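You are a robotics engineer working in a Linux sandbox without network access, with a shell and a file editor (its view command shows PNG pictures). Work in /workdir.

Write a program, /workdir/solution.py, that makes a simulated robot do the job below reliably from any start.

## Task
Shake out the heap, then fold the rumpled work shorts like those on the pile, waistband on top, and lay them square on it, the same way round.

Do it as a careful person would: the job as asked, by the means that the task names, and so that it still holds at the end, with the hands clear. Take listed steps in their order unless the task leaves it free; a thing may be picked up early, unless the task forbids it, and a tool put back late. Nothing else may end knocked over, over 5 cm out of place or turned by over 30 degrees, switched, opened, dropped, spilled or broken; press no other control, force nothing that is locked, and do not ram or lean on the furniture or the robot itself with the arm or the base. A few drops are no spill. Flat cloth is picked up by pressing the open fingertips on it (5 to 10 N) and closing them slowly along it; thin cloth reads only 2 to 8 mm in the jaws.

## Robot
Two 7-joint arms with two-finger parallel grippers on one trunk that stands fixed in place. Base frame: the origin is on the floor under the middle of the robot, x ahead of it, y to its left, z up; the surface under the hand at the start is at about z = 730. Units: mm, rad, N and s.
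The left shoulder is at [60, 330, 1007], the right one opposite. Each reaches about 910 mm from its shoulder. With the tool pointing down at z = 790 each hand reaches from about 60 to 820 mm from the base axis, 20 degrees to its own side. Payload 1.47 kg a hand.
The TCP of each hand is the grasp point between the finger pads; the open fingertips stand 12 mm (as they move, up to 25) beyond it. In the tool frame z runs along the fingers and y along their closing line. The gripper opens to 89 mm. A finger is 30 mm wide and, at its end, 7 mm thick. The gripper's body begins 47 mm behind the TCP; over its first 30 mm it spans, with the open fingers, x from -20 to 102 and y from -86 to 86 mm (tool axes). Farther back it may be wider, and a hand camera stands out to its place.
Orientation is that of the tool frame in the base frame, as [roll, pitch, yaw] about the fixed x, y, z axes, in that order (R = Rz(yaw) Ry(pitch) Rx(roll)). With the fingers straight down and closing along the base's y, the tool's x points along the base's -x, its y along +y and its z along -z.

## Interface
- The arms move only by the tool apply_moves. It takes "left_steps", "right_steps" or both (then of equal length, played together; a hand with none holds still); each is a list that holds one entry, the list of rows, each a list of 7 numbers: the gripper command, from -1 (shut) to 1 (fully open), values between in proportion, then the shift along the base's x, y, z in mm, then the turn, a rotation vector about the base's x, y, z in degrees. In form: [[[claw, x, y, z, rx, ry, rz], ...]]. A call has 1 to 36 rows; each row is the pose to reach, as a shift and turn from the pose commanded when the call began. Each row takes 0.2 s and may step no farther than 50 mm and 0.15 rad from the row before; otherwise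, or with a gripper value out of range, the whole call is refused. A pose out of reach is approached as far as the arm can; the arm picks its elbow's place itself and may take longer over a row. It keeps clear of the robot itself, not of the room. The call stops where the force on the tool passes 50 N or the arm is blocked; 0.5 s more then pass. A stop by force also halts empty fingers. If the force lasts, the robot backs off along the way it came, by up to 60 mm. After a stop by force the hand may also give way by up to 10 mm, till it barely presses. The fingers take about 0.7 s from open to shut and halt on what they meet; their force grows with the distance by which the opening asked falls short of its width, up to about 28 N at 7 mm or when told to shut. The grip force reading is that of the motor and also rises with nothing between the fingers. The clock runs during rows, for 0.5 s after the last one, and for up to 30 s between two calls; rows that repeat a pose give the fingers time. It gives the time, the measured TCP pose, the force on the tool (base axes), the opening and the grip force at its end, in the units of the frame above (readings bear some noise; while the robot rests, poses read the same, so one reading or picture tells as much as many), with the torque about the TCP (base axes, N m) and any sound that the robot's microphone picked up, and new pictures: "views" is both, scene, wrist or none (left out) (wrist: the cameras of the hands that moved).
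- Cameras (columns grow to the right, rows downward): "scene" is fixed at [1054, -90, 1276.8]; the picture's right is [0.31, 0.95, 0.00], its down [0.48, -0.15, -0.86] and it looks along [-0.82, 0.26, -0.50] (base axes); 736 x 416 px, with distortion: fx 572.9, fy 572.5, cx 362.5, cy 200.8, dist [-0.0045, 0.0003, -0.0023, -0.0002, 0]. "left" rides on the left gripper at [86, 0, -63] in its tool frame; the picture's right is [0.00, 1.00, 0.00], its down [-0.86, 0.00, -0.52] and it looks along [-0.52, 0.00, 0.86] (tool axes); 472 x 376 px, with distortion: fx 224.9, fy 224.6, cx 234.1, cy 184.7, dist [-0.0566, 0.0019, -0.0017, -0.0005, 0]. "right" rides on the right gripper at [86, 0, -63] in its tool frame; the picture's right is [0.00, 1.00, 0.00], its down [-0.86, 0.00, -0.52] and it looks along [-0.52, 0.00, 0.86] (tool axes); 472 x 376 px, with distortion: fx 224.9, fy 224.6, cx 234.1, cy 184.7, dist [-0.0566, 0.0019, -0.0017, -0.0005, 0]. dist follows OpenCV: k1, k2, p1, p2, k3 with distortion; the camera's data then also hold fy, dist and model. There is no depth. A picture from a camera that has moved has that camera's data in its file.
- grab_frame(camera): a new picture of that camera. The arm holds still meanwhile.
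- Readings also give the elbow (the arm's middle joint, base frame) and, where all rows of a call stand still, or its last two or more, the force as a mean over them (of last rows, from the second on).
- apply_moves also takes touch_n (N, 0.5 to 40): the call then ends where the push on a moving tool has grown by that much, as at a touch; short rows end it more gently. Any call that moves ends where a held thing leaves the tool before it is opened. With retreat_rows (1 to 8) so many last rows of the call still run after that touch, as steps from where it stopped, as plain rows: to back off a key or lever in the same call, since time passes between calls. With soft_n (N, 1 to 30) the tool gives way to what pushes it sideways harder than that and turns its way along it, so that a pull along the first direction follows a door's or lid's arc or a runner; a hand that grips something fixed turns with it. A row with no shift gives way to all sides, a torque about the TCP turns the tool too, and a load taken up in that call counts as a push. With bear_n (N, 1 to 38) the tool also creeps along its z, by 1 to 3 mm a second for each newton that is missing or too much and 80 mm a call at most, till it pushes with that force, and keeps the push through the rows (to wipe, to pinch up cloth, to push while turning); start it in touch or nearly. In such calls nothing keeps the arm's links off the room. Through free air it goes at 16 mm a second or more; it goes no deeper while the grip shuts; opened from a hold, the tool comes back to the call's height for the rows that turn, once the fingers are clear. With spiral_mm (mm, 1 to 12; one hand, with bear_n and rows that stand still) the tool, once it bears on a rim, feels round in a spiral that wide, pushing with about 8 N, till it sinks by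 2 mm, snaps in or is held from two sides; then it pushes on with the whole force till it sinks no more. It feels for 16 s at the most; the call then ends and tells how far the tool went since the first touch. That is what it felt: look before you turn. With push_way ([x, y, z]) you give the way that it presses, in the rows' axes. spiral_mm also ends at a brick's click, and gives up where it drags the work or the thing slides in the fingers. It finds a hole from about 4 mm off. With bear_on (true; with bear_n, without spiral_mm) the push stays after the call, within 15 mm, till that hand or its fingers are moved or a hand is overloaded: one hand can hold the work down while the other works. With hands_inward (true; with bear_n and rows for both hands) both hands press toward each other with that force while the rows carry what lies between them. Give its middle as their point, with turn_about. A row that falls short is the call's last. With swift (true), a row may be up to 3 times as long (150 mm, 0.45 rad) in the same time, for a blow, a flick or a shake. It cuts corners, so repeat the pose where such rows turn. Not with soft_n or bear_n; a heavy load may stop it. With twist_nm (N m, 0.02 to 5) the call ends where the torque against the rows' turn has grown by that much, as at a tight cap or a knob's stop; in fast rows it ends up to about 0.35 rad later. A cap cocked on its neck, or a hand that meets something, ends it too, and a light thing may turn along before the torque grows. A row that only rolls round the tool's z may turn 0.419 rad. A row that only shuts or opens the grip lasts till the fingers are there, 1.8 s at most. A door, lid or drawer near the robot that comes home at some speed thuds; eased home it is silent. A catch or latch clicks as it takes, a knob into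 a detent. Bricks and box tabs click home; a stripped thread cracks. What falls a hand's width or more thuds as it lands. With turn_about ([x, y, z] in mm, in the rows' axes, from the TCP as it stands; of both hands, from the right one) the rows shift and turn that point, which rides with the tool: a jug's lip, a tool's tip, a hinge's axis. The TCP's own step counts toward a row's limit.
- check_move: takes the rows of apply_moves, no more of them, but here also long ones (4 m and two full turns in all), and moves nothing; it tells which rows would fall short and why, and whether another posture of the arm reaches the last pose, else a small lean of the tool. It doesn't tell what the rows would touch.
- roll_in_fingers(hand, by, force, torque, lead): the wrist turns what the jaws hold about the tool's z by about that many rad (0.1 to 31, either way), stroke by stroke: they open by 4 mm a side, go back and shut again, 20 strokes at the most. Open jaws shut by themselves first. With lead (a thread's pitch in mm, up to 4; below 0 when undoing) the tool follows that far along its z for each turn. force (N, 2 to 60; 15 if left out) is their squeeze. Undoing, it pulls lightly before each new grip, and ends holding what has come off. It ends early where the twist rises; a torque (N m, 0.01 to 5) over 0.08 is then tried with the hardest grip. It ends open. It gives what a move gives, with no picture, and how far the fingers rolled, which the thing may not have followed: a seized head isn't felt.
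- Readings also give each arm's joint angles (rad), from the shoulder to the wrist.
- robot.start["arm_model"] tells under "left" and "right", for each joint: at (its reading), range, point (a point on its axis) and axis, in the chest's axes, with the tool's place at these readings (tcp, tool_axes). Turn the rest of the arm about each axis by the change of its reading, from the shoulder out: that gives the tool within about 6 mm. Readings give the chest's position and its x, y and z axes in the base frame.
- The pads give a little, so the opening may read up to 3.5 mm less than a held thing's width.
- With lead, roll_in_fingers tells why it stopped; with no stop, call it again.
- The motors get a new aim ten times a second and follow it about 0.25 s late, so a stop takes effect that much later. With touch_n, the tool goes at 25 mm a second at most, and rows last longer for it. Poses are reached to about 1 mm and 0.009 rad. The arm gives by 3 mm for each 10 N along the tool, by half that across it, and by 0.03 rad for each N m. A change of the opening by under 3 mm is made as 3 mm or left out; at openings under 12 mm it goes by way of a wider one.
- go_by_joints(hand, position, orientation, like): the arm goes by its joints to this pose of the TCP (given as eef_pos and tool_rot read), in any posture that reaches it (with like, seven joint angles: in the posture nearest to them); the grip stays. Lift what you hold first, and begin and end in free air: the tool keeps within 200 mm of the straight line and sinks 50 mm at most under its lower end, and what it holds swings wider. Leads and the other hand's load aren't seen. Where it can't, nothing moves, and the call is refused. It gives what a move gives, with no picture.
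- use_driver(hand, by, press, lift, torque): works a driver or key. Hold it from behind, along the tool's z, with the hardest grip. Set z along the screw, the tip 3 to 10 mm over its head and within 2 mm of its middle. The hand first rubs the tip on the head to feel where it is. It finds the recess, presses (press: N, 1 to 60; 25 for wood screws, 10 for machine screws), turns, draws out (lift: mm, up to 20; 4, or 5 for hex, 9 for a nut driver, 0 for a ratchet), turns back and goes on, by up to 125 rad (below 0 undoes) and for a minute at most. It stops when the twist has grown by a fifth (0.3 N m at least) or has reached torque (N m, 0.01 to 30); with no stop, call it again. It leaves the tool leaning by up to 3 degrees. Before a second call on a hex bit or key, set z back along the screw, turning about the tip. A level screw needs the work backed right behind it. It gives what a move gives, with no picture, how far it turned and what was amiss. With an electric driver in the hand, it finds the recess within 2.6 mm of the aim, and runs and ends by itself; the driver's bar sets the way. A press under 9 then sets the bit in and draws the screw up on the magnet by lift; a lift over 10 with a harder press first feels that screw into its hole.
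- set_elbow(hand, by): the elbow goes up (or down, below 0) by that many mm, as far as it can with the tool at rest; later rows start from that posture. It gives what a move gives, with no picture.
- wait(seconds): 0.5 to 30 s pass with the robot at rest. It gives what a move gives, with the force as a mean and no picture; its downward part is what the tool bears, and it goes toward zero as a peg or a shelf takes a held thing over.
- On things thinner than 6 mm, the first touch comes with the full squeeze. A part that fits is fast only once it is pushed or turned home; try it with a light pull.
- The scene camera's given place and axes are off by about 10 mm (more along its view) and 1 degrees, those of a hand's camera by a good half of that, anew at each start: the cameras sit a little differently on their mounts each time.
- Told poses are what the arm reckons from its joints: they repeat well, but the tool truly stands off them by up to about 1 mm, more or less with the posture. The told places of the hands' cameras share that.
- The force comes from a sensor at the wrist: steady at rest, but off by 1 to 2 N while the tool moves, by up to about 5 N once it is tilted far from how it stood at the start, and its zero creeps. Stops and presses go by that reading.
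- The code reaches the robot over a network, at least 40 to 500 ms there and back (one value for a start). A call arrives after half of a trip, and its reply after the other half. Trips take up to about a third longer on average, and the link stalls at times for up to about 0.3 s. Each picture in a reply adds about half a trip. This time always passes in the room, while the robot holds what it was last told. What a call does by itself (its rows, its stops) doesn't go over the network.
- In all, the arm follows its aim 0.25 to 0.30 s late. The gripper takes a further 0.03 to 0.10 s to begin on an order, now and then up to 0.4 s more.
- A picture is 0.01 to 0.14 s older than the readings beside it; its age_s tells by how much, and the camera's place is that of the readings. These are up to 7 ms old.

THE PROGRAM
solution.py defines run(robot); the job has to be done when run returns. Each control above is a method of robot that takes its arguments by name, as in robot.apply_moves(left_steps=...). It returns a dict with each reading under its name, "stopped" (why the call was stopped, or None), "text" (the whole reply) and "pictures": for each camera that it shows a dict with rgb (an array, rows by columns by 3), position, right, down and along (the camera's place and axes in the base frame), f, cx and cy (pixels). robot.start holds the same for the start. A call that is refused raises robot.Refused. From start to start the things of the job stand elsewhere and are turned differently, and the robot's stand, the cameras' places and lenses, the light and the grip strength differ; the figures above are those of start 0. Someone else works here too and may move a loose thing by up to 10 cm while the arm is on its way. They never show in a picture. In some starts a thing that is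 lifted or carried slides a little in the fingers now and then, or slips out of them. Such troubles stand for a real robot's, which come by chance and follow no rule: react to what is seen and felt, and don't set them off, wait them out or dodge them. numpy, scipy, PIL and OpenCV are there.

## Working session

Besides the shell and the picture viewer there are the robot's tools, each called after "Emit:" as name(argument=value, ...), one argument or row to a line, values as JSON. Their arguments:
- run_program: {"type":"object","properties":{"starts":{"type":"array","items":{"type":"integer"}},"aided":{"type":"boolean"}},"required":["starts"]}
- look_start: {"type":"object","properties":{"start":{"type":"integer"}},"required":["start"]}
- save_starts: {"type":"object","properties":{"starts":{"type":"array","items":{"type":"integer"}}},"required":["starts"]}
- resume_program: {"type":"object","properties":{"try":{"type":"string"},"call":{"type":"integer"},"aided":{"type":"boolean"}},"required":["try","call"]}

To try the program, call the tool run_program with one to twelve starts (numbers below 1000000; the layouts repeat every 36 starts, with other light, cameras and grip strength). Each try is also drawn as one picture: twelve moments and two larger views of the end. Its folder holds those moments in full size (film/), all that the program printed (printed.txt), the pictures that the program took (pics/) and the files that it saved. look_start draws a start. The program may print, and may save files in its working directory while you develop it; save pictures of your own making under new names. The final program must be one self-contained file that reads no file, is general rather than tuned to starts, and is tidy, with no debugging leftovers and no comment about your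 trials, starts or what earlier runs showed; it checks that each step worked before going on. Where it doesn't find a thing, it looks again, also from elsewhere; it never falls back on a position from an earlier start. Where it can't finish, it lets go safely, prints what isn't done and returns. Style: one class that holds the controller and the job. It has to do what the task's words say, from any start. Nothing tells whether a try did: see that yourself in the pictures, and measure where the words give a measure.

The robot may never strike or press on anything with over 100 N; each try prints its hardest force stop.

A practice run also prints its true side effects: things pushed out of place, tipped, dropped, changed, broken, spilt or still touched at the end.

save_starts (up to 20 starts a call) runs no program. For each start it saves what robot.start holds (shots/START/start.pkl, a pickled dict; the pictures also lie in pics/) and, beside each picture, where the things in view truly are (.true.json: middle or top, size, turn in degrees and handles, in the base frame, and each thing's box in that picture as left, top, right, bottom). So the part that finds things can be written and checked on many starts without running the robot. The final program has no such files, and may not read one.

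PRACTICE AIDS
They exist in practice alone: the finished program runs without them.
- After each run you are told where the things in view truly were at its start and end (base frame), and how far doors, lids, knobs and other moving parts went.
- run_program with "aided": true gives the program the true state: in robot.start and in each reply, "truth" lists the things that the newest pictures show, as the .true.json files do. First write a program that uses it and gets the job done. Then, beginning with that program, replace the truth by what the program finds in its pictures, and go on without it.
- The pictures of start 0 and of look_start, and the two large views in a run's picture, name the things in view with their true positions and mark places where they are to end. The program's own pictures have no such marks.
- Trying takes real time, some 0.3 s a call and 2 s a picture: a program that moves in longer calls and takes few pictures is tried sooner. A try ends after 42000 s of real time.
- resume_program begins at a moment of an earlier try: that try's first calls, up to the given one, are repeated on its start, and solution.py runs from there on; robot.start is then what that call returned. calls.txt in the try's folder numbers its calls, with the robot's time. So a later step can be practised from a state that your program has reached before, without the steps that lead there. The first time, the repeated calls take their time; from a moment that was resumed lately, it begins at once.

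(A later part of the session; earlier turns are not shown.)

```bash
cd /workdir && sed -n 1,420p core.py
```

```text
"""Shakes out a heap of shorts, folds them like those on the pile and lays them on it."""
import cv2
import numpy as np
from scipy import ndimage
from scipy.optimize import least_squares
from scipy.spatial.transform import Rotation

HANDS = ("left", "right")
SIDES = (("left", 1), ("right", -1))
CRAMPED = {"left": 240.0, "right": 340.0}     # least mm from shoulder to wrist; nearer, the elbow swings out
DOWN = np.diag([1.0, -1.0, -1.0])
CELL = 2.0                                    # mm per cell of the map of the table
MAP_X, MAP_Y = np.arange(140, 1020, CELL), np.arange(-260, 1000, CELL)
GRID = np.stack(np.meshgrid(MAP_X, MAP_Y, indexing="ij"), -1)
OPEN, SHUT = 1.0, -1.0
TABLE_NEAR = 225.0
BOARD_HALF, BOARD_TOP, PILE_TOP = 180.0, 12.0, 44.0
FOLD = 270.0                                  # mm from the waist's edge to the cross fold
# Outlines in mm. HALF and FLAT: x from the waist's edge (0) to the hems, y from the centre line.
HALF = np.array([(0, 0), (0, 190), (-40, 191), (-70, 205), (-150, 240), (-270, 278), (-370, 293), (-470, 297),
                 (-470, 75), (-268, 0)], float) * [1, -1]
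FLAT = np.vstack([HALF[1:], HALF[-2:0:-1] * [1, -1]])
# PACKET: from the middle of folded shorts, x toward the waistband and y toward the centre fold.
PACKET = np.array([(135, 153), (133, -35), (93, -37), (64, -53), (64, -129), (52, -131), (52, -146), (-25, -142),
                   (-105, -129), (-133, -116), (-133, 153)], float)


class Unfinished(Exception):
    pass


def unit(v):
    v = np.asarray(v, float)
    return v / max(np.linalg.norm(v), 1e-9)


def heading(v):
    return float(np.degrees(np.arctan2(v[1], v[0])))


def toward(angle):
    return np.array([np.cos(np.radians(angle)), np.sin(np.radians(angle))])


def wrap(angle, period=360.0):
    return (angle + period / 2) % period - period / 2


def cells(points):
    """Row and column in the map of points on the table."""
    return (np.asarray(points, float)[..., :2] - GRID[0, 0]) / CELL


def fill(polygon):
    mask = np.zeros(GRID.shape[:2], np.uint8)
    cv2.fillPoly(mask, [np.round(cells(polygon)[:, ::-1] * 16).astype(np.int32)], 1, shift=4)
    return mask > 0


def outline(mask):
    rims = cv2.findContours(mask.astype(np.uint8), cv2.RETR_EXTERNAL, cv2.CHAIN_APPROX_NONE)[0]
    return max(rims, key=len)[:, 0, ::-1] * CELL + GRID[0, 0]


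def placed(points, place):
    """Points of an outline on the table; place is [x, y, turn in degrees]."""
    c, s = toward(place[2])
    return np.asarray(points, float) @ [[c, s], [-s, c]] + place[:2]


def spaced(polygon, step):
    polygon = np.vstack([polygon, polygon[:1]])
    way = np.r_[0, np.cumsum(np.linalg.norm(np.diff(polygon, axis=0), axis=1))]
    return np.column_stack([np.interp(np.arange(0, way[-1], step), way, c) for c in polygon.T])


def distance_to(mask):
    """A function that gives how far points lie outside a silhouette (below 0 inside)."""
    field = (ndimage.distance_transform_edt(~mask) - ndimage.distance_transform_edt(mask)) * CELL
    field -= np.sign(field) * CELL / 2
    return lambda points: ndimage.map_coordinates(field, cells(np.atleast_2d(points)).T, order=1, mode="nearest")


def fit(shape, mask, turns):
    """Lays an outline on a silhouette; returns its place and how far its points lie outside."""
    points, distance, middle = spaced(shape, 10), distance_to(mask), GRID[mask].mean(0)
    tries = [least_squares(lambda place: distance(placed(points, place)),
                           np.r_[middle - placed(points.mean(0), [0, 0, turn]), turn],
                           loss="cauchy", f_scale=5, x_scale=[1, 1, 0.25], diff_step=None) for turn in turns]
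    best = min(tries, key=lambda result: result.cost)
    return best.x, best.fun


def smooth_rim(mask, step=4.0):
    """Evenly spaced points counter-clockwise round a silhouette."""
    rim = ndimage.gaussian_filter1d(outline(mask), 1.5, axis=0, mode="wrap")
    if cv2.contourArea(rim.astype(np.float32), True) < 0:
        rim = rim[::-1]
    return spaced(rim, step)


def bends(rim, reach=7):
    """How sharply a rim turns at each point (degrees, convex above 0), and the way out there."""
    before, after = rim - np.roll(rim, reach, 0), np.roll(rim, -reach, 0) - rim
    first = np.degrees(np.arctan2(before[:, 1], before[:, 0]))
    turn = wrap(np.degrees(np.arctan2(after[:, 1], after[:, 0])) - first)
    return turn, toward(first + turn / 2 - 90).T


def way_through(mask, a, b):
    """The length of the shortest way between two points that stays in a silhouette, with one bend at the most."""
    distance = distance_to(mask)
    via = np.vstack([a, smooth_rim(mask, 10)])
    parts = np.linspace(0, 1, 30)[:, None, None]
    ways = np.concatenate([end + (via - end) * parts for end in (a, b)])
    outside = distance(ways.reshape(-1, 2)).reshape(-1, len(via)).max(0)
    lengths = np.linalg.norm(via - a, axis=1) + np.linalg.norm(via - b, axis=1)
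    return lengths[np.argmin(lengths + 10 * np.maximum(outside, 8))]


class ShortsFolder:
    def __init__(self, robot):
        self.robot = robot
        self.reading = robot.start
        self.model = robot.start["arm_model"]
        self.shoulder = {h: np.add(self.model[h]["point"][0], robot.start["chest position"]) for h in HANDS}
        self.table = 730.0
        self.edge = None
        self.mount = {h: np.zeros(6) for h in HANDS}
        self.pose = {h: np.r_[self.measured(h), OPEN] for h in HANDS}
        self.pile = None
        self.pile_rim = None
        self.held = []

    # ---- Motion. A pose is [x, y, z, yaw, lean x, lean y, grip], its angles in degrees. ----

    @staticmethod
    def rotation(pose):
        lean = Rotation.from_rotvec([-pose[5], pose[4], 0], degrees=True).inv()
        return (lean * Rotation.from_euler("z", pose[3], degrees=True)).as_matrix() @ DOWN

    def measured(self, hand):
        place = np.array(self.reading[hand + "_eef_pos"], float)
        axes = Rotation.from_euler("xyz", self.reading[hand + "_tool_rot"]).as_matrix()
        lean = unit(axes[:2, 2]) * np.degrees(np.arccos(np.clip(-axes[2, 2], -1, 1)))
        upright = self.rotation(np.r_[place, 0, lean]).T @ axes
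        roll = np.degrees(self.reading[hand + "_joint angles"][6]) * (1 if hand == "left" else -1)
        guess = heading(place - self.shoulder[hand]) + roll
        return np.r_[place, guess + wrap(-heading(upright[:, 0]) - guess), lean]

    def wrist_of(self, hand, pose):
        along = self.rotation(pose)[:, 2]
        out = unit(np.r_[(pose[:3] - self.shoulder[hand])[:2], 0])
        return pose[:3] - 247 * along - 76 * unit(np.cross(np.cross(out, [0, 0, 1]), along))

    def stretch_of(self, hand, pose):
        return np.linalg.norm(self.wrist_of(hand, pose) - self.shoulder[hand])

    def clearance(self, poses):
        """The least gap between the two arms, each taken as a chain of balls."""
        balls = []
        for hand, pose in poses.items():
            shoulder, wrist, axes = self.shoulder[hand], self.wrist_of(hand, pose), self.rotation(pose)
            span, way = min(np.linalg.norm(wrist - shoulder), 648), unit(wrist - shoulder)
            ahead = (298 ** 2 - 351 ** 2 + span ** 2) / (2 * span)
            elbow = shoulder + ahead * way + np.sqrt(298 ** 2 - ahead ** 2) * unit([0, 0, 1] - way[2] * way)
            chain = np.vstack([np.linspace(a, b, 6) for a, b in (
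                (shoulder, elbow), (elbow, wrist), (pose[:3] - 247 * axes[:, 2], pose[:3] - 120 * axes[:, 2]))])
            hand_balls = pose[:3] + np.array([(0, 45, -65), (0, -45, -65), (100, 0, -75)]) @ axes.T
            balls.append((np.vstack([chain, hand_balls]), np.r_[np.full(len(chain), 50), 38, 38, 38]))
        (a, size_a), (b, size_b) = balls
        return (np.linalg.norm(a[:, None] - b, axis=2) - size_a[:, None] - size_b).min()

    def at(self, hand, place, yaw=None, grip=None, way=None):
        """A pose that leans (along way, else along the arm) no more than the arm needs to reach it with ease."""
        now = self.pose[hand]
        pose = np.r_[place, now[3] if yaw is None else yaw, 0, 0, now[6] if grip is None else grip]
        out = unit((pose[:3] - self.shoulder[hand])[:2]) if way is None else way
        options = []
        for lean in np.arange(-30, 1, 2.0) if self.stretch_of(hand, pose) < CRAMPED[hand] else np.arange(0, 92, 2.0):
            pose[4:6] = lean * out
            span = self.stretch_of(hand, pose)
            options.append((max(span - 615, 0) + max(CRAMPED[hand] - span, 0) + 0.3 * abs(lean), lean))
        pose[4:6] = min(options)[1] * out
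        return pose

    def play(self, rows, **options):
        """Plays equally long lists of poses, one for each hand that moves."""
        views = options.pop("views", "none")
        count = len(next(iter(rows.values())))
        for first in range(0, count, 36):
            steps = {}
            for hand, poses in rows.items():
                start, back = self.pose[hand], self.rotation(self.pose[hand]).T
                steps[hand + "_steps"] = [[
                    [float(np.clip(p[6], -1, 1)), *(p[:3] - start[:3]).tolist(),
                     *Rotation.from_matrix(self.rotation(p) @ back).as_rotvec(degrees=True).tolist()]
                    for p in poses[first:first + 36]]]
            self.reading = self.robot.apply_moves(**steps, **options,
                                                  views=views if first + 36 >= count else "none")
            cut = bool(self.reading["stopped"]) or "out of reach" in self.reading["text"]
            for hand, poses in rows.items():
                self.pose[hand] = poses[first:first + 36][-1].copy()
                real = self.measured(hand)
                if cut or "bear_n" in options or np.linalg.norm(real[:3] - self.pose[hand][:3]) > 8:
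                    self.pose[hand][:6] = real
            if "right" in rows and abs(self.reading["right_joint angles"][2]) > 1.2:
                self.reading = dict(self.robot.set_elbow(hand="right", by=300), pictures=self.reading.get("pictures"))
            if cut:
                return False
        return True

    def move(self, *legs, step=48.0, **options):
        """Goes through legs {hand: pose, "rows": least number of rows} on straight lines."""
        turn = 25.0 if options.get("swift") else 8.0
        now = {h: self.pose[h] for h in HANDS if any(h in leg for leg in legs)}
        rows = {h: [] for h in now}
        for leg in legs:
            change = {h: leg.get(h, now[h]) - now[h] for h in now}
            count = max(max(np.linalg.norm(d[:3]) / leg.get("step", step),
                            (abs(d[3]) + np.linalg.norm(d[4:6])) / turn) for d in change.values())
            count = max(int(np.ceil(count)), leg.get("rows", 1))
            for h in now:
                rows[h] += [now[h] + change[h] * (i + 1) / count for i in range(count)]
                now[h] = now[h] + change[h]
        return self.play(rows, **options)

    def shifted(self, hand, by=(0, 0, 0), grip=None):
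        pose = self.pose[hand].copy()
        pose[:3] += by
        if grip is not None:
            pose[6] = grip
        return pose

    def rest_pose(self, hand):
        return self.at(hand, [480, 480, 1100] if hand == "left" else [480, -260, 1050], 0, OPEN)

    def straighten(self, hand):
        """Brings the elbow into the upright plane of the arm."""
        pose = self.pose[hand]
        side = 1 if hand == "left" else -1
        bearing = heading(pose[:3] - self.shoulder[hand])
        like = list(self.reading[hand + "_joint angles"])
        if abs(like[2]) < 0.35:
            return
        like[0], like[2], like[4] = -side * np.radians(bearing), 0.0, 0.0
        like[6] = side * np.radians(pose[3] - bearing)
        try:
            self.reading = self.robot.go_by_joints(
                hand=hand, position=pose[:3].tolist(), like=[float(q) for q in like],
                orientation=Rotation.from_matrix(self.rotation(pose)).as_euler("xyz").tolist())
        except self.robot.Refused:
            return
        self.pose[hand][:6] = self.measured(hand)

    def rest(self):
        self.move({h: self.rest_pose(h) for h in HANDS})
        for hand in HANDS:
            self.straighten(hand)

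    # ---- Cameras ----

    def eye(self, place, yaw=0.0, lean=(25, 0)):
        """The pose that puts the hand's camera at this place."""
        pose = np.r_[place, yaw, lean, OPEN]
        pose[:3] -= self.rotation(pose) @ [86, 0, -63]
        return pose

    def look(self, **poses):
        self.move(poses, {"rows": 2}, views="wrist")
        pictures = self.reading["pictures"]
        return {h: dict(pictures[h] if h in pictures else self.robot.grab_frame(camera=h)["pictures"][h], hand=h)
                for h in poses}

    def frame(self, picture, mount=None):
        """The camera's true place and axes."""
        mount = self.mount[picture["hand"]] if mount is None else mount
        axes = np.column_stack([picture["right"], picture["down"], picture["along"]])
        return picture["position"] + axes @ mount[:3], axes @ Rotation.from_rotvec(mount[3:] / 1000).as_matrix()

    def project(self, picture, points):
        place, axes = self.frame(picture)
        local = (points - place) @ axes
        x, y = np.moveaxis(local[..., :2] / np.maximum(local[..., 2:], 1), -1, 0)
        k1, k2, p1, p2, k3 = picture["dist"]
        r2 = np.minimum(x * x + y * y, 4)
        gain = 1 + r2 * (k1 + r2 * (k2 + r2 * k3))
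        u = picture["f"] * (x * gain + 2 * p1 * x * y + p2 * (r2 + 2 * x * x)) + picture["cx"]
        v = picture["fy"] * (y * gain + p1 * (r2 + 2 * y * y) + 2 * p2 * x * y) + picture["cy"]
        return u.astype(np.float32), v.astype(np.float32)

    @staticmethod
    def clear_of_fingers(picture):
        height, width = picture["rgb"].shape[:2]
        mask = np.zeros((height, width), np.uint8)
        mask[2:int(0.53 * height), 2:-2] = 255
        mask[2:int(0.86 * height), int(0.39 * width):int(0.61 * width)] = 255
        return mask

    def calibrate(self, pictures):
        """Finds how a camera sits on its mount from features seen in several of its pictures.

        Returns the places of those features."""
        sift, found = cv2.SIFT_create(contrastThreshold=0.008), []
        for pic in pictures:
            grey = cv2.createCLAHE(2.0, (4, 4)).apply(cv2.cvtColor(pic["rgb"], cv2.COLOR_RGB2GRAY))
            keys, marks = sift.detectAndCompute(grey, self.clear_of_fingers(pic))
            lens = np.array([[pic["f"], 0, pic["cx"]], [0, pic["fy"], pic["cy"]], [0, 0, 1]])
            flat = cv2.undistortPoints(np.array([[k.pt] for k in keys]), lens, np.array(pic["dist"], float))
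            found.append((np.c_[flat[:, 0], np.ones(len(keys))], marks))
        pairs = np.array([(i, j, *found[i][0][a.queryIdx], *found[j][0][a.trainIdx])
                          for i in range(len(found)) for j in range(i)
                          for a, b in cv2.BFMatcher().knnMatch(found[i][1], found[j][1], k=2)
                          if a.distance < 0.8 * b.distance])

        def cross(mount, pairs):
            places, axes = map(np.array, zip(*(self.frame(pic, mount) for pic in pictures)))
            i, j = pairs[:, :2].astype(int).T
            a, b = np.einsum("nij,nj->ni", axes[i], pairs[:, 2:5]), np.einsum("nij,nj->ni", axes[j], pairs[:, 5:])
            normal, base = np.cross(a, b), places[j] - places[i]
            size = (normal ** 2).sum(1) + 1e-12
            far_a, far_b = ((np.cross(base, d) * normal).sum(1) / size for d in (b, a))
            miss = (base * normal).sum(1) / np.sqrt(size) / np.hypot(far_a, far_b) * pictures[0]["f"]
            return miss, places[i] + a * far_a[:, None], np.minimum(far_a, far_b)

        mount = np.zeros(6)
        for limit in (12, 3, 1.2):
            miss, points, far = cross(mount, pairs)
            good = (abs(miss) < limit) & (far > 150) & (points[:, 2] > -100)
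            mount = least_squares(lambda m: np.r_[cross(m, pairs[good])[0], m / 20], mount,
                                  loss="cauchy", f_scale=limit / 3).x
        self.mount[pictures[0]["hand"]] = mount
        return cross(mount, pairs[good])[1]

    def top_view(self, picture, height):
        """The picture's colours on a level plane over the map, and where it shows them."""
        u, v = self.project(picture, np.dstack([GRID, np.full(GRID.shape[:2], height)]))
        colour = cv2.remap(picture["rgb"].astype(np.float32), u, v, cv2.INTER_LINEAR)
        return colour, cv2.remap(self.clear_of_fingers(picture), u, v, cv2.INTER_NEAREST) > 0

    @staticmethod
    def blueness(colour):
        return np.log((colour[..., 2] + 6) / (colour[..., 0] + 6))

    def cloth_map(self, pictures, height, skip_pile=True):
        """Where every picture that shows a cell shows cloth, and where any shows the cell at all."""
        least = np.full(GRID.shape[:2], np.inf)
        for pic in pictures:
            colour, shown = self.top_view(pic, height)
            if skip_pile and self.pile_rim is not None:
                place = self.frame(pic)[0]
                shadow = np.vstack([place[:2] + (self.pile_rim - place[:2]) * (place[2] - height) / (place[2] - z)
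                                    for z in (self.table + 10, self.table + 48)])
                hull = cv2.convexHull(shadow.astype(np.float32))[:, 0]
                shown &= ~ndimage.binary_dilation(fill(hull), iterations=3)
            value = self.blueness(cv2.GaussianBlur(colour, (0, 0), 0.8)) - self.blue_level(pic)
            least = np.where(shown, np.minimum(least, value), least)
        seen = np.isfinite(least)
        return ndimage.binary_opening(seen & (least > 0), iterations=2), seen

    def blue_level(self, picture):
        """The blueness that parts the cloth from the wood in this picture."""
        colour, shown = self.top_view(picture, self.table)
        values = self.blueness(colour)[shown & (GRID[..., 0] > 240) & (GRID[..., 1] > -60)]
        wood, cloth = np.percentile(values, [10, 99])
        for _ in range(3):
            middle = (wood + cloth) / 2
            wood, cloth = np.median(values[values <= middle]), np.median(values[values >= middle])
        return wood + max(0.6 * (cloth - wood), 0.4)

    @staticmethod
    def blobs(mask, least=4000):
        labels, count = ndimage.label(mask)
        parts = [labels == i + 1 for i in range(count)]
        parts = [ndimage.binary_fill_holes(p) for p in parts if p.sum() * CELL ** 2 > least]
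        return sorted(parts, key=np.sum, reverse=True)

    def get_bearings(self):
        """Calibrates both hand cameras and finds the table's height and the pile."""
        self.move({h: self.at(h, [self.pose[h][0], 400 if h == "left" else -180, 1080]) for h in HANDS})
        self.rest()
        views = [self.look(left=self.eye(*a), right=self.eye(*b)) for a, b in (
            (([560, 620, 1180], 0, (25, 0)), ([560, -20, 1180], 20, (18, 15))),
            (([540, 640, 1100], 60, (20, 5)), ([540, -20, 1100], 80, (10, 25))),
            (([620, 440, 1150], -60, (10, -10)), ([580, -20, 1130], -30, (12, 5))),
            (([700, 520, 1100], 0, (0, 5)), ([680, -80, 1100], 20, (-5, 20))),
            (([580, 380, 1200], -10, (35, 5)), ([580, -150, 1150], 30, (25, 30))))]
        points = np.vstack([self.calibrate([v[h] for v in views]) for h in HANDS])
        near = points[(points[:, 0] > 260) & (points[:, 1] > -50) & (abs(points[:, 2] - self.table) < 25), 2]
        self.table = float(max(near, key=lambda z: (abs(near - z) < 3).sum()))
        self.table = float(np.median(near[abs(near - self.table) < 4]))
        self.rest()
        self.find_pile()

    def find_pile(self):
        """Finds where the folded shorts lie and how they are turned."""
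        self.pile_rim = None
        middle = np.array([540.0, 620.0]) if self.pile is None else self.pile[:2]
        self.pictures = [self.look(left=self.eye([*(middle + shift), self.table + 450], 0, lean))["left"]
                         for shift, lean in (((0, 40), (22, 0)), ((110, -60), (8, 10)))]
        parts = self.blobs(self.cloth_map(self.pictures, self.table + 38)[0], 30000)
        if not parts:
            raise Unfinished("the pile is not to be seen")
        mask = max(parts, key=lambda part: GRID[part][:, 1].mean())
        self.pile, misfit = fit(PACKET, mask, range(-45, 46, 15))
        self.pile_rim = placed(PACKET, self.pile)
        return mask, misfit

    def floor(self, point):
        """The height of what lies under the cloth at this point: table, board or pile."""
        u, v = placed(point - self.pile[:2], [0, 0, -self.pile[2]])
        if abs(u) < 160 and abs(v) < 180:
            return self.table + PILE_TOP
        return self.table + (BOARD_TOP if max(abs(u - 4), abs(v - 5)) < BOARD_HALF + 35 else 0)

    def free_width(self):
        """How far to the left the table is free of the board."""
        return placed(np.array([(1, -1), (-1, -1)]) * BOARD_HALF + (4, 5), self.pile)[:, 1].min()

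    def find_edge(self):
```

```bash
cd /workdir && sed -n 420,871p core.py
```

```text
    def find_edge(self):
        """The y of the table's right edge, as the sharpest line along x that all pictures agree on."""
        xs, ys = np.arange(260, 800, 6.0), np.arange(-180, 20, 1.0)
        points, scores = np.stack(np.broadcast_arrays(xs[:, None], ys, self.table), -1), []
        for pic in self.pictures:
            u, v = self.project(pic, points)
            colour = np.log(cv2.remap(pic["rgb"].astype(np.float32), u, v, cv2.INTER_LINEAR) + 8)
            shown = cv2.remap(self.clear_of_fingers(pic), u, v, cv2.INTER_NEAREST).all(1)
            change = np.linalg.norm(ndimage.gaussian_filter1d(colour, 1.5, axis=1, order=1), axis=2)
            scores.append(np.median(change[shown], 0))
        return ys[np.argmax(np.min(scores, 0))]

    def survey(self):
        """Looks at the free part of the table from above and returns the shorts' silhouette."""
        self.move({h: self.at(h, np.r_[self.pose[h][:2], max(self.pose[h][2], self.table + 150)]) for h in HANDS})
        self.move({"right": self.rest_pose("right")})
        self.straighten("right")
        self.pictures = [self.look(left=self.eye(place, 0, lean))["left"] for place, lean in (
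            ([620, 180, 1230], (22, -5)), ([420, 180, 1230], (10, -5)))]
        self.straighten("left")
        if self.edge is None:
            self.edge = self.find_edge()
        mask, self.seen = self.cloth_map(self.pictures, self.table + 6)
        parts = self.blobs(mask, 12000)
        if not parts:
            raise Unfinished("the shorts are not to be seen on the table")
        return parts[0]

    def band_marks(self, rim, pictures, height):
        """For each point of a rim, how clearly the waistband's seam runs along inside it."""
        depths = np.arange(22, 62, 2.0)
        points = rim[:, None] - bends(rim, 4)[1][:, None] * depths[:, None]
        best = np.zeros(len(rim))
        for pic in pictures:
            u, v = self.project(pic, np.dstack([points, np.full(points.shape[:2], height)]))
            shade = cv2.remap(np.log(pic["rgb"].mean(2) + 5).astype(np.float32), u, v, cv2.INTER_CUBIC)
            shown = cv2.remap(self.clear_of_fingers(pic), u, v, cv2.INTER_NEAREST).all(1)
            line = np.minimum(shade[:, :-6], shade[:, 6:]) - shade[:, 3:-3] - 0.5 * abs(shade[:, :-6] - shade[:, 6:])
            line = ndimage.maximum_filter1d(line, 2, axis=1) * shown[:, None]
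            best = np.maximum(best, ndimage.median_filter(line, (9, 1), mode="wrap").max(1))
        return best

    @staticmethod
    def tips(rim):
        """Indices of a rim's convex corners."""
        turn = bends(rim)[0]
        return np.flatnonzero((turn > 30) & (turn == ndimage.maximum_filter1d(turn, 13, mode="wrap")))

    def waistband(self, mask):
        """The longest stretch of the rim that is waistband, and whether it is all of it."""
        rim = smooth_rim(mask)
        marked = self.band_marks(rim, self.pictures, self.table + 8) > 0.035
        tips, turn, options = self.tips(rim), bends(rim)[0], []
        for first in tips:
            for last in tips:
                run = np.arange(first, first + (last - first) % len(rim) + 1) % len(rim)
                if 45 < len(run) < 108 and marked[run].mean() > 0.4:
                    whole = 335 < np.linalg.norm(rim[first] - rim[last]) < 410 and min(turn[first], turn[last]) > 45
                    options.append((whole, marked[run].sum() - 0.6 * (~marked[run]).sum(), rim[run]))
        if not options:
            return None, False
        whole, _, band = max(options, key=lambda option: option[:2])
        return band, whole

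    @staticmethod
    def corner(mask, near, radius=45.0):
        """The silhouette's sharpest corner close to a point, as the crossing of its two edges."""
        rim = smooth_rim(mask)
        gap, turn = np.linalg.norm(rim - near, axis=1), bends(rim)[0]
        index = np.argmax(np.where(gap < gap.min() + radius, turn - 0.5 * gap, -np.inf))
        edges = [rim[(index + side * np.arange(3, 10)) % len(rim)] for side in (-1, 1)]
        ways = np.column_stack([unit(edge[0] - edge[-1]) for edge in edges])
        if abs(np.linalg.det(ways)) < 0.6:
            return rim[index]
        reach = np.linalg.solve(ways * [1, -1], edges[1].mean(0) - edges[0].mean(0))[0]
        return edges[0].mean(0) + reach * ways[:, 0]

    # ---- Handling cloth ----

    def on_table(self, point):
        return point[0] > TABLE_NEAR + 20 and point[1] > self.edge + 20 and self.floor(point) < self.table + 20

    def tipped(self, tip, yaw, lean=(0, 0), grip=SHUT):
        """The pose that has the middle of the fingertips at this place."""
        pose = np.r_[tip, yaw, lean, grip]
        pose[:3] -= (12 if grip == OPEN else 22) * self.rotation(pose)[:, 2]
        return pose

    def stance(self, hand, point, yaw, slack=60, height=None, grip=SHUT, turns=range(-3, 4)):
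        """A pose with both fingertips level on a point, as near the yaw or its opposite as the arm can; its cost."""
        bearing = heading(point - self.shoulder[hand][:2])
        height = self.floor(point) if height is None else height
        options = [(1e4, None)]
        for off in np.arange(-slack, slack + 1, 7.5):
            for turn in yaw + off + 180 * np.array(turns):
                for lean in np.arange(-20, 36, 5.0) if abs(turn - bearing) < 150 else ():
                    pose = self.tipped([*point, height + 12 * abs(toward(lean)[1])], turn, lean * toward(turn), grip)
                    span = self.stretch_of(hand, pose)
                    if span < 640:
                        options.append((0.5 * abs(off) + 0.6 * abs(lean) + 0.05 * abs(turn - bearing)
                                        + max(span - 625, 0) + 0.5 * max(CRAMPED[hand] - span, 0), pose))
        return min(options, key=lambda option: option[0])[::-1]

    def closing_way(self, pose, out):
        """The level direction of the closing line, on the side of out; zero where it runs across that."""
        way = self.rotation(pose)[:2, 1]
        share = 0 if out is None else way @ out
        return np.r_[way * np.sign(share) * (abs(share) > 0.5), 0]

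    def pinch(self, poses, outs=None, opening=60.0, clear=100.0, press=7.0):
        """Presses the open fingers on the cloth, shuts them and lifts a little.

        With ways out of the cloth, the inner finger stays at the pose and the outer one comes to it."""
        slide = {h: self.closing_way(p, outs and outs[h]) * opening / 2 for h, p in poses.items()}

        def over(height):
            return {h: np.r_[p[:3] + slide[h] + (0, 0, height), p[3:6], opening / 44.5 - 1] for h, p in poses.items()}
        high = {h: self.at(h, p[:3] + [0, 0, 60], p[3], p[6]) for h, p in over(clear).items()}
        self.move(high, over(clear))
        if self.move(over(14)):
            self.move({h: self.shifted(h) for h in poses}, {"rows": 2}, bear_n=press)
            self.move(dict({h: self.shifted(h, -slide[h], SHUT) for h in poses}, rows=5), bear_n=press)
            self.move({h: self.shifted(h, (0, 0, 25)) for h in poses}, views="wrist")
            if self.holds(*poses):
                return True
        self.let_go(poses)
        return False

    def holds(self, *hands):
        return all(self.pose[h][6] == SHUT and self.reading[h + "_width"] > 0.8 for h in hands)

    def let_go(self, hands, away=(0, 0, 0)):
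        self.move(dict({h: self.shifted(h, grip=0.0) for h in hands}, rows=2), {"rows": 1},
                  {h: self.shifted(h, np.add(away, (0, 0, 30)), 0.0) for h in hands},
                  {h: self.at(h, self.pose[h][:3] + away + (0, 0, 120), grip=0.0) for h in hands})

    def smooth_out(self, outs, opening=45.0, press=3.0):
        """Lets go at the table and strokes the pinched edges flat, each hand along its way out of the cloth."""
        slide = {h: self.closing_way(self.pose[h], out) * opening / 2 for h, out in outs.items()}
        options = {"bear_n": press} if press else {}
        if press:
            self.move({h: self.shifted(h) for h in outs}, {"rows": 1}, **options)
        self.move(dict({h: self.shifted(h, slide[h], opening / 44.5 - 1) for h in outs}, rows=4), {"rows": 1}, **options)
        self.move({h: self.shifted(h, (0, 0, 4 if press else 0)) for h in outs}, {"rows": 1},
                  dict({h: self.shifted(h, np.r_[45 * outs[h], 4 if press else 0]) for h in outs}, rows=4),
                  {h: self.shifted(h, np.r_[45 * outs[h], 50]) for h in outs}, views="wrist")

    def shake(self, hands, size=110):
        """Shakes what the hands hold up and down and to and fro."""
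        legs = [{h: self.shifted(h, size * np.array(by)) for h in hands}
                for by in ((0, 0, -1), (0, 0, 0), (0, 0, -1), (0, 0, 0), (0.55, 0, -0.2), (-0.3, 0, 0), (0, 0, 0))]
        self.move(*legs, {"rows": 2}, step=140, swift=True)

    def carry(self, *stations, step=48.0, way=None, **options):
        """Moves through stations {hand: (place, yaw)}, leaning the hands on the way as their reach asks."""
        now = {h: self.pose[h][:4] for h in stations[0]}
        legs = []
        for station in stations:
            goal = {h: np.r_[place, now[h][3] if yaw is None else yaw] for h, (place, yaw) in station.items()}
            count = int(np.ceil(max(np.linalg.norm((goal[h] - now[h])[:3]) for h in now) / (2.9 * step) + 1e-6))
            for i in range(count):
                between = {h: now[h] + (goal[h] - now[h]) * (i + 1) / count for h in now}
                legs.append({h: self.at(h, p[:3], p[3], way=way) for h, p in between.items()})
            now = goal
        return self.move(*legs, step=step, **options)

    # ---- The board under the pile ----

    def plan_push(self, way, length, turn, aside, mask):
        """Poses of the left hand for a push at aside mm from an edge's middle, or None if it can't be made."""
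        start = np.r_[placed([4, 5], self.pile), self.pile[2] + way]

        def station(part, gap=0.0):
            angle = turn * part
            middle = start[:2] + length * part * np.sinc(angle / 360) * toward(start[2] + angle / 2)
            return placed([-BOARD_HALF - 14 - gap, aside], [*middle, start[2] + angle]), start[2] + angle

        stations = [station(0, 24)] + [station(part) for part in np.linspace(0, 1, int(length / 60) + 2)]
        stations.append(station(1, 12))
        point, angle = stations[0]
        if mask is not None and distance_to(mask)(placed([(0, -50), (0, 50)], [*point, angle])).min() < 28:
            return None
        plans = [[self.stance("left", point, angle, 0, self.table + 4, OPEN, [k]) for point, angle in stations]
                 for k in range(-3, 3)]
        poses, costs = zip(*min(plans, key=lambda plan: sum(cost for _, cost in plan)))
        return poses if sum(costs) < 1e4 else None

    def push_board(self, way, length, turn, mask):
        """Slides the board along one of its axes with the open left fingers, turning it on the way."""
        lever = -135 ** 2 * np.radians(1) / length        # mm off the middle for each degree of turn
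        for aside in sorted(np.arange(-130, 131, 20.0), key=lambda aside: abs(aside - lever * turn)):
            forced = (aside - np.clip(aside - lever * turn, -30, 30)) / lever
            part = min(1, 14 / max(abs(forced - turn), 1))
            poses = self.plan_push(way, length * part, forced * part, aside, mask)
            if poses:
                break
        else:
            return False
        above = [pose + [0, 0, height, 0, 0, 0, 0] for pose, height in ((poses[0], 130), (poses[0], 48), (poses[-1], 130))]
        self.move({"left": self.at("left", above[0][:3] + [0, 0, 60], above[0][3], OPEN)},
                  {"left": above[0]}, {"left": above[1]})
        landed = self.move({"left": poses[0]}, touch_n=5)
        if landed:
            self.move(*({"left": pose} for pose in poses[1:]), step=20)
        self.move({"left": self.shifted("left", (0, 0, 130))})
        self.find_pile()
        return True

    def move_board(self, goal, tolerance, mask=None):
        """Slides the board till the pile lies at goal [x, y, turn]."""
        for _ in range(8):
            turn = goal[2] - self.pile[2]
            u, v = placed(goal[:2] - self.pile[:2], [0, 0, -self.pile[2] - turn / 2])
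            if max(abs(u), abs(v)) < tolerance and abs(turn) < tolerance / 3:
                return True
            if abs(u) > tolerance and v > -tolerance:
                way, length, share = (0 if u > 0 else 180), abs(u), abs(u) / (abs(u) + abs(v))
            else:
                way, length, share = (90 if v > 0 else -90), abs(v), abs(v) / (abs(u) * (abs(u) > tolerance) + abs(v))
            length = max(length, abs(turn * share) / 0.37)
            if not self.push_board(way, length, turn * share, mask):
                return False
        return False

    def make_room(self, mask):
        """Slides the board to the left if the spread shorts would reach it. Returns True if it pushed."""
        if self.free_width() > self.edge + 545:
            return False
        length = max(self.edge + 765 - self.pile[1], 30)
        return self.push_board(90, length, np.clip(-self.pile[2], -0.3 * length, 0.3 * length), mask)

    # ---- Shaking out ----

    def tip_grips(self, mask):
        """Places to pinch at the silhouette's corners: (point, direction out of the cloth, sharpness)."""
        rim = smooth_rim(mask)
        turn, out = bends(rim)
        grips = []
        for index in self.tips(rim):
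            for inset in (22, 35, 50, 70):
                point = rim[index] - inset * out[index]
                if self.on_table(point):
                    grips.append((point, heading(out[index]), turn[index] - 1.5 * (inset - 22)))
                    break
        return grips

    def hang_by_one(self, mask):
        """Lifts the shorts by one corner, shakes them and draws them out over the table."""
        middle, options = GRID[mask].mean(0), []
        for point, out, sharpness in self.tip_grips(mask):
            pose, cost = self.stance("left", point, out)
            options.append((cost - np.linalg.norm(point - middle) - 0.2 * sharpness, pose))
        if not options or min(cost for cost, _ in options) > 1e3:
            raise Unfinished("the shorts lie out of reach")
        pose = min(options, key=lambda option: option[0])[1]
        self.mark("one", mask, [pose])
        if not self.pinch({"left": pose}, opening=70, clear=140):
            return
        side = np.clip(self.free_width() - 110, 130, 420)
        self.carry({"left": ([*pose[:2], self.table + 220], None)}, {"left": ([600, 200, self.table + 670], 0)})
        self.shake(["left"])
        self.carry({"left": ([800, side, self.table + 600], None)}, {"left": ([760, side - 30, self.table + 430], None)},
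                   {"left": ([310, 40, self.table + 50], None)})
        self.held = []
        self.let_go(["left"])

    def plan_pair(self, points, yaws):
        """Gives each hand one of two points; returns their order, the poses and the swing that brings them abreast."""
        options = [(1e3, None, None, None)]
        for order in ((0, 1), (1, 0)):
            swing = wrap(90 - heading(points[order[0]] - points[order[1]]))
            poses, cost = {}, 0.5 * abs(swing)
            for hand, i in zip(HANDS, order):
                poses[hand], price = self.stance(hand, points[i], wrap(yaws[i], 180))
                cost += price
            if cost < 1e3 and abs(swing) < 125 and self.clearance(poses) > 15:
                options.append((cost, order, poses, swing))
        return min(options, key=lambda option: option[0])[1:]

    def lift_pair(self, poses, swing, widest, yaws=None):
        """Brings two pinched places up abreast, draws the cloth between them taut and shakes it. Returns the gap."""
        swung = {h: np.clip(poses[h][3] + swing, -110, 135) for h in HANDS}
        yaws = swung if yaws is None else {h: np.clip(swung[h] + wrap(yaws[h] - swung[h], 180), -135, 135) for h in HANDS}
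        first = np.linalg.norm((poses["left"] - poses["right"])[:2])
        gap, middle = min(first - 10, widest), (poses["left"] + poses["right"])[:2] / 2
        stations = []
        for part in (0.0, 0.33, 0.67, 1.0):
            half = toward(90 - swing * (1 - part)) * (first - 10 + (gap - first + 10) * part) / 2
            centre = middle + (np.array([560, 180]) - middle) * part
            stations.append({h: ([*(centre + side * half), self.table + 170 + 430 * part],
                                 poses[h][3] + (yaws[h] - poses[h][3]) * part) for h, side in SIDES})
        self.carry(*stations)
        if gap < widest - 5 and self.holds(*HANDS):
            self.move({h: self.shifted(h, [0, side * (widest - gap) / 2, 0]) for h, side in SIDES}, touch_n=2.5)
            self.move({h: self.shifted(h, [0, -3 * side, 0]) for h, side in SIDES})
        self.shake(HANDS)
        return self.pose["left"][1] - self.pose["right"][1]

    def abreast(self, x, y, height, gap):
        return {h: ([x, y + side * gap / 2, self.table + height], None) for h, side in SIDES}

    def lay_toward_robot(self, gap):
        """Draws what hangs from both hands over the table, so that its lower end lies far from the robot."""
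        room = min(self.free_width(), self.edge + 600) - self.edge
        y, end = self.edge + room / 2 + 10, min(gap, room - 70)
        self.carry(*(self.abreast(x, y, height, wide) for x, height, wide in (
            (800, 560, gap), (815, 410, gap), (660, 390, gap), (300, 45, end))))
        self.held = [self.pose[h][:2] for h in HANDS]
        self.let_go(HANDS)

    def lay_flat(self, gap, outs):
        """Lays shorts that hang by the waist's corners, hems near and the right seam just over the table's edge."""
        y = self.edge + 235
        self.carry(self.abreast(215, y, 560, gap), views="scene")
        self.carry(self.abreast(220, y, 425, gap), self.abreast(380, y, 395, gap), views="scene")
        self.carry(self.abreast(680, y, 75, gap))
        ends = {h: np.array([700, y + side * gap / 2]) + 55 * outs[h] for h, side in SIDES}
        lowest = {h: self.stance(h, ends[h], self.pose[h][3], 45, self.table + 6, turns=[0])[0] for h in HANDS}
        self.move({h: lowest[h] - np.r_[55 * outs[h], np.zeros(5)] for h in HANDS}, step=25)
        self.held = []
        self.smooth_out(outs)

    def hold_by_waist(self, band):
        """Takes the shorts by the corners of their waistband and lays them flat. Returns None if out of reach."""
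        points, outs = [], []
        for end, side in ((band, 1), (band[::-1], -1)):
            along = unit(end[20] - end[3])
            normal = side * np.array([along[1], -along[0]])
            outs.append(unit(normal - along) if self.variant["waist"] == "D" else normal)
            points.append(end[0] + (26 * along - 26 * normal if self.variant["waist"] == "D" else 17 * along - 40 * normal))
        if not all(self.on_table(point) for point in points):
            return None
        order, poses, swing = self.plan_pair(points, [heading(out) + 90 for out in outs])
        if poses is None:
            return None
        self.mark("waist", None, poses.values(), [band])
        if not self.pinch(poses, {h: outs[i] for h, i in zip(HANDS, order)}, 45 if self.variant["waist"] == "D" else 32):
            return False
        slant = 45 if self.variant["waist"] == "D" else 0
        gap = self.lift_pair(poses, swing, 375, {h: side * slant - 90 for h, side in SIDES})
        if not self.holds(*HANDS):
            self.lay_toward_robot(gap)
            return False
        self.lay_flat(gap, {h: toward(side * slant) for h, side in SIDES})
        return True

    def hold_by_tips(self, mask):
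        """Takes the shorts by two corners far apart, spreads and shakes them. Returns False if none will do."""
        grips = self.tip_grips(mask)
        pairs = []
        for i, a in enumerate(grips):
            for b in grips[:i]:
                length = way_through(mask, a[0], b[0])
                if length > 400 and np.linalg.norm(a[0] - b[0]) > 200:
                    pairs.append((length + 0.5 * (min(a[2], 100) + min(b[2], 100)), a, b))
        for _, a, b in sorted(pairs, key=lambda pair: -pair[0])[:3]:
            _, poses, swing = self.plan_pair([a[0], b[0]], [a[1], b[1]])
            if poses:
                self.mark("pair", mask, poses.values())
                if self.pinch(poses):
                    self.lay_toward_robot(self.lift_pair(poses, swing, 570))
                return True
        return False

    # ---- Folding ----

    @staticmethod
    def sides_at(mask, place, s):
        """How far the silhouette reaches to the right and to the left of the centre line, s from the waist."""
        across = np.arange(-380, 380, 1.0)
        inside = across[distance_to(mask)(placed(np.c_[np.full(len(across), -s), across], place)) < 0]
        return (inside.min(), inside.max()) if len(inside) else (0.0, 0.0)

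    def fold_in_half(self, mask, place):
        """Lays the left leg on the right one."""
        poses, start, end, outs = {}, {}, {}, {}
        for hand, s in zip(HANDS, (75, 385)):
            rim = [np.array([-at, self.sides_at(mask, place, at)[1]]) for at in (s - 20, s, s + 20)]
            along = unit(rim[0] - rim[2])
            out = np.array([-along[1], along[0]])
            point = rim[1] - (28 if hand == "left" else 10) * out
            start[hand], end[hand] = placed(point, place), placed(point * [1, -1], place)
            outs[hand] = placed(out, [0, 0, place[2]])
            poses[hand] = self.stance(hand, start[hand], heading(outs[hand]) - (90 if hand == "left" else 0), 30)[0]
            if poses[hand] is None:
                return False
        self.mark("half fold", mask, [*poses.values(), *end.values()], [placed(FLAT, place)])
        if not self.pinch(poses, outs, 36):
            return False
        legs, left = [], toward(place[2] + 90)
        for part, rise in ((0.06, 0.25), (0.25, 0.6), (0.5, 0.78), (0.75, 0.6), (0.94, 0.25), (1, 0)):
            tips = {h: np.r_[start[h] + (end[h] - start[h]) * part,
                             self.table + 12 + rise * np.linalg.norm(end[h] - start[h]) / 2] for h in HANDS}
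            yaw = poses["left"][3] + part * 2 * wrap(place[2] - poses["left"][3], 180)
            lean = self.at("left", tips["left"] + np.r_[-50 * left, 22], yaw, way=toward(yaw))[4:6]
            legs.append({"left": self.tipped(tips["left"], yaw, lean),
                         "right": self.tipped(tips["right"] + (0, 0, 8 * part), poses["right"][3],
                                              poses["right"][4:6] + part * (65 * left - poses["right"][4:6]))})
        self.move(*legs[:2], step=40)
        self.move(*legs[2:4], step=40, views="scene")
        self.move(*legs[4:], step=30, views="both")
        self.smooth_out({h: -left for h in HANDS}, 36, 0)
        return True

    def take_at_fold(self, mask, place):
        """Grips both layers at either end of the cross fold. Returns the gap between the fingertips, or None."""
        left = toward(place[2] + 90)
        fold = placed([-FOLD, self.sides_at(mask, place, FOLD - 25)[1]], place)
        seam = fold - left * (fold[1] - self.edge + 7) / left[1]

        def beside(back, height, grip):
            pose = self.tipped([*(seam - back * left), self.table + height], place[2], 85 * left)
            return {"right": np.r_[pose[:6], grip]}
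        self.move(beside(70, 170, OPEN))
        self.move(beside(70, -8, OPEN))
        self.move(beside(0, -8, OPEN), step=25, views="wrist")
        self.move(dict(beside(0, 4, SHUT), rows=5), {"rows": 2}, views="wrist")
        across = self.variant["fold"] == "across"
        inset = 28 if across else 9
        pose = self.stance("left", fold - inset * left, place[2] + (0 if across else 90), 0, turns=[0])[0]
        self.mark("z", mask, [pose, seam], [placed(HALF, place)])
        if not self.pinch({"left": pose}, {"left": left}, 40, press=10) or not self.holds(*HANDS):
            return None
        return np.linalg.norm(fold - seam) - inset, inset

    def drape_on_pile(self, gap, inset):
        """Lets both ends hang from the cross fold and draws them onto the pile, the legs underneath."""
        turn = heading(self.pose["right"][4:6]) - 90
        yaw = self.pose["left"][3] - turn
        here = self.pose["left"][:2]

        def hold(point, angle, height, lean=0.0, roll=0.0):
            left = toward(angle + 90)
            return {"left": self.tipped([*(point + roll * 14 * toward(angle)), height - 4 * roll], yaw + angle, lean * toward(angle)),
                    "right": self.tipped([*(point - (gap - 3) * left), height], angle + 90 * roll, (85 - 8 * roll) * left)}

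        def over(u, height, roll):
            return hold(placed([u, 151 - inset], self.pile), self.pile[2], self.table + PILE_TOP + height, 25, roll)
        self.move(hold(here, turn, self.table + 40), hold(here, turn, self.table + 390, 10), step=35, views="both")
        self.shake(HANDS, 80)
        self.move(over(170, 320, 0), {"rows": 3}, views="both")
        self.move(over(190, 245, 0), over(90, 225, 0.1), over(30, 165, 0.25), step=25, views="both")
        self.move(over(-30, 135, 0.4), over(-100, 60, 0.8), over(-125, 19, 1), step=20, views="both")
        held = self.holds(*HANDS)
        self.move({"left": self.shifted("left", grip=-0.35), "right": self.shifted("right", grip=-0.55), "rows": 3}, {"rows": 2})
        back = {h: -self.rotation(self.pose[h])[:, 2] for h in HANDS}
        self.move({h: self.shifted(h, 70 * back[h]) for h in HANDS}, step=20, views="both")
        self.move({h: self.shifted(h, 60 * back[h] + (0, 0, 130)) for h in HANDS})
        return held

    def mark(self, *args):
        pass
```

```bash
cd /workdir && cat dev.py exp.py tops.py mont.py off.py mk.sh; ls runs | tail -30
```

```text
import os, pickle, time, json
class Tap:
    def __init__(s, robot, owner):
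        s.r = robot; s.start = robot.start; s.Refused = robot.Refused; s.n = 0; s.o = owner; s.truth = None; s.pile = None; s.t0 = time.time()
    def __getattr__(s, name):
        def call(**kw):
            t0 = time.time(); s.n += 1
            try: l = getattr(s.r, name)(**kw)
            except s.Refused as e:
                s.o.log('REFUSED', s.n, name, e); raise
            if name == 'check_move': return l
            for t in l.get('truth') or []:
                if t['name'] == 'blue work shorts': s.truth = t
                if t['name'].startswith('folded') and t['centre'][2] > 759: s.pile = t
            if 't' not in l: return l
            notes = [x[:170] for x in l['text'].split('\n') if (':' not in x[:26] and not x.startswith(('left joints', 'right joints'))) or 'sound' in x]
            opts = {k: v for k, v in kw.items() if not k.endswith('_steps') and k not in ('views', 'like', 'position', 'orientation')}
            notes = [x for x in notes if not x.startswith('hardest')]
            s.o.log('#%d' % s.n, name[:5], opts or '', 't%.1f' % l['t'], 'r%.0f' % (time.time()-t0), *['%s%s F%s w%s/%.0f e%d q%s' % (h[0], np.round(l[h+'_eef_pos']).astype(int).tolist(), l[h+'_wrist_force'], l[h+'_width'], l[h+'_finger_force'], l[h+'_elbow'][1], np.round(np.array(l[h+'_joint angles'])[[2,4,6]], 1).tolist()) for h in HANDS if h+'_steps' in kw or kw.get('hand') == h], *notes)
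            return l
        return call

class Dev(ShortsFolder):
    KEEP = ('robot', 'reading', 'pictures')
    def __init__(s, robot, state=None):
        s.k = 0
        tap = Tap(robot, s)
        if state is None: super().__init__(tap)
        else:
            s.__dict__.update(pickle.load(open(state, 'rb'))); s.robot = tap; s.reading = robot.start; tap.n = s.calls
    def log(s, *a):
        with open('log.txt', 'a') as f: print(*a, file=f)
    def note(s, *a):
        s.log('==', *a); print(*a, flush=True)
    def save(s, tag=''):
        s.calls = s.robot.n
        pickle.dump({k: v for k, v in s.__dict__.items() if k not in s.KEEP}, open('state_%d.pkl' % s.calls, 'wb'))
        s.log('== saved', tag, 'call', s.calls, s.robot.truth and s.robot.truth['centre'], s.robot.pile and s.robot.pile['centre'], s.pile.round())
    def mark(s, tag, mask, poses=(), polys=()):
        s.draw(tag, mask, [p[:2] for p in poses], polys); s.log('==', tag, [np.round(p).astype(int).tolist() for p in poses])
    def draw(s, tag, mask=None, marks=(), polys=(), pictures=None, height=None):
        pictures = pictures or s.pictures
        tot = np.zeros(GRID.shape[:2]+(3,)); W = np.zeros(GRID.shape[:2])
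        for p in pictures:
            c, sh = s.top_view(p, height or s.table+6); w = sh*(1e-12+ndimage.distance_transform_edt(sh)**3); tot += c*w[..., None]; W += w
        im = np.clip(tot/np.maximum(W, 1e-13)[..., None]*1.35, 0, 255).astype(np.uint8)
        px = lambda p: tuple(int(round(v)) for v in cells(p)[::-1])
        if mask is not None and mask.any():
            for p in outline(mask)[::4]: im[px(p)[::-1]] = (255, 255, 0)
        for poly in polys: cv2.polylines(im, [np.array([px(p) for p in poly])], True, (0, 255, 255), 1)
        t = s.robot.truth
        if t:
            for p, col in zip(t['own_corners']+[t['neck']], [(255, 0, 0), (255, 128, 0), (0, 255, 0), (0, 160, 0), (255, 255, 255)]): cv2.circle(im, px(p), 3, col, -1)
        for p in marks: cv2.drawMarker(im, px(p), (255, 0, 255), cv2.MARKER_TILTED_CROSS, 10, 2)
        s.k += 1
        im = np.ascontiguousarray(im[::-1, ::-1, ::-1])
        cv2.putText(im, '%s c%d %s' % (tag, s.robot.n, t['lies_open'] if t else ''), (im.shape[1]-330, im.shape[0]-6), 0, 0.5, (255, 255, 255), 1, cv2.LINE_AA)
        cv2.imwrite('top_%02d.png' % s.k, im)
        pickle.dump(dict(mask=mask, truth=t, pictures=pictures, mount=s.mount, table=s.table, pile_rim=s.pile_rim, tag=tag, pile=s.pile, held=s.held, true_pile=s.robot.pile), open('top_%02d.pkl' % s.k, 'wb'))

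def final(s, tag):
    pile = s.pile.copy()
    s.pictures = [s.look(left=s.eye([*(pile[:2]+shift), s.table+z], 0, lean))['left'] for shift, lean, z in (((0, 0), (22, 0), 420), ((110, -60), (8, 10), 400))]
    s.draw(tag, None, [], [placed(PACKET, pile)], height=s.table+52)
    s.move({'left': s.rest_pose('left'), 'right': s.rest_pose('right')}, views='scene')

def run(robot):
    s = Dev(robot)
    n = int(os.getcwd().split('start')[-1])
    s.variant = dict(waist='D' if n % 2 else 'A', fold='across' if n % 4 < 2 else 'along')
    s.get_bearings(); m = s.survey(); home = s.pile.copy(); s.log('==', s.variant, s.table, s.edge, home.round()); s.save()
    row = lays = 0
    for k in range(9):
        if s.make_room(m): m = s.survey()
        band, whole = s.waistband(m)
        laid = s.hold_by_waist(band) if whole and row < 2 else None
        row = 0 if laid is None else row+1
        if laid is None and not s.hold_by_tips(m): s.hang_by_one(m)
        m = s.survey(); s.save()
        if laid:
            lays += 1
            place, misfit = fit(FLAT, m, [0]); q = np.percentile(abs(misfit), [50, 80, 90, 100])
            s.log('== flat fit', place.round(1), q.round(1), s.robot.truth)
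            if q[1] < 12+6*lays: break
    else:
        s.draw('end', m); print('not unfolded'); return
    if s.fold_in_half(m, place):
        m = s.survey(); s.save('half')
        place, misfit = fit(HALF, m, [0]); s.log('== half fit', place.round(1), np.percentile(abs(misfit), [50, 80, 90, 100]).round(1), s.robot.truth)
        s.draw('half', m, [], [placed(HALF, place)]); pics = s.pictures
        ok = s.move_board(np.array([420., 425, -3]), 18, m); s.rest(); s.pictures = pics; s.save('board %s' % ok)
        if ok:
            grip = s.take_at_fold(m, place)
            if grip:
                s.log('== held', s.drape_on_pile(*grip)); final(s, 'final'); s.save('draped')
            else:
                s.let_go(['left']); s.move({'right': s.shifted('right', grip=OPEN), 'rows': 3}); s.move({'right': s.shifted('right', (0, -80, 0))}, {'right': s.shifted('right', (0, -80, 200))})
        s.log('== home', s.move_board(home, 12)); s.rest()
    print('rounds', k+1, 'real', round(time.time()-s.robot.t0))
import sys,glob,cv2
from mont import montage
# tops.py scale cols dirs...
ims=[];lab=[]
sc,cols=float(sys.argv[1]),int(sys.argv[2])
for d in sys.argv[3:]:
    sel=None
    if ':' in d: d,sel=d.split(':')
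    fs=sorted(glob.glob(d+'/top_*.png'))
    if sel: fs=[fs[int(i)] for i in sel.split(',') if -len(fs)<=int(i)<len(fs)]
    for f in fs: ims.append(cv2.imread(f)[40:,210:]); lab.append(d.split('/')[-1]+' '+f[-6:-4])
cv2.imwrite('tmp/a.png',montage(ims,cols,sc,lab))
import sys, cv2, numpy as np
def montage(ims, cols, scale=1.0, labels=None):
    out=[]
    h=max(i.shape[0] for i in ims); w=max(i.shape[1] for i in ims)
    for k,i in enumerate(ims):
        if i.ndim==2: i=cv2.cvtColor(i,cv2.COLOR_GRAY2BGR)
        c=np.zeros((h,w,3),np.uint8); c[:i.shape[0],:i.shape[1]]=i
        c=cv2.resize(c,None,fx=scale,fy=scale,interpolation=cv2.INTER_AREA if scale<1 else cv2.INTER_CUBIC)
        if labels: cv2.putText(c,str(labels[k]),(4,16),0,0.5,(0,255,255),1,cv2.LINE_AA)
        out.append(c)
    while len(out)%cols: out.append(np.zeros_like(out[0]))
    return np.vstack([np.hstack(out[i:i+cols]) for i in range(0,len(out),cols)])
if __name__=='__main__':
    o,cols,scale=sys.argv[1],int(sys.argv[2]),float(sys.argv[3])
    fs=sys.argv[4:]
    cv2.imwrite(o,montage([cv2.imread(f) for f in fs],cols,scale,['/'.join(f.split('/')[-3::2]) for f in fs]))
import sys,pickle,numpy as np,cv2,glob
sys.path.insert(0,'/workdir')
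import core
from core import *
from mont import montage
st=pickle.load(open('/workdir/shots/0/start.pkl','rb'))
class R: start=st
def load(p):
    f=core.ShortsFolder(R); d=pickle.load(open(p,'rb')); f.mount=d['mount']; f.table=d['table']; f.pile_rim=d['pile_rim']; f.pictures=d['pictures']
    return f,d
def px(p): return tuple(int(round(v)) for v in (np.array(GRID.shape[:2])-1-cells(p))[::-1])
def lab(p): return p.split('/')[-2][:3]+'_'+p.split('/')[-2][9:]+' '+p[-6:-4]
cat core.py dev.py exp.py > solution.py; python3 -m py_compile solution.py; date
012_start4
012_start5
012_start6
012_start8
012_start9
013_start1
014_start4
015_start1
015_start4
015_start7
015_start8
015_start9
016_start1
016_start13
016_start22
016_start3
016_start4
016_start7
017_start0
017_start1
017_start12
017_start2
017_start3
017_start31
017_start35
017_start4
017_start5
017_start6
017_start8
017_start9
```

```bash
cd /workdir && for d in runs/017_*; do echo $d $(ls $d/top_*.png | wc -l); done; python3 tops.py 0.55 6 runs/017_start0:-4,-3,-1 runs/017_start1:-4,-3,-1 runs/017_start4:-4,-3,-1 runs/017_start35:-4,-3,-1; python3 -c "
import cv2; print(cv2.imread('tmp/a.png').shape)"
```

```text
runs/017_start0 8
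runs/017_start1 7
runs/017_start12 7
runs/017_start2 10
runs/017_start3 10
runs/017_start31 7
runs/017_start35 7
runs/017_start4 7
runs/017_start5 8
runs/017_start6 4
runs/017_start8 5
runs/017_start9 6
(440, 1386, 3)
```

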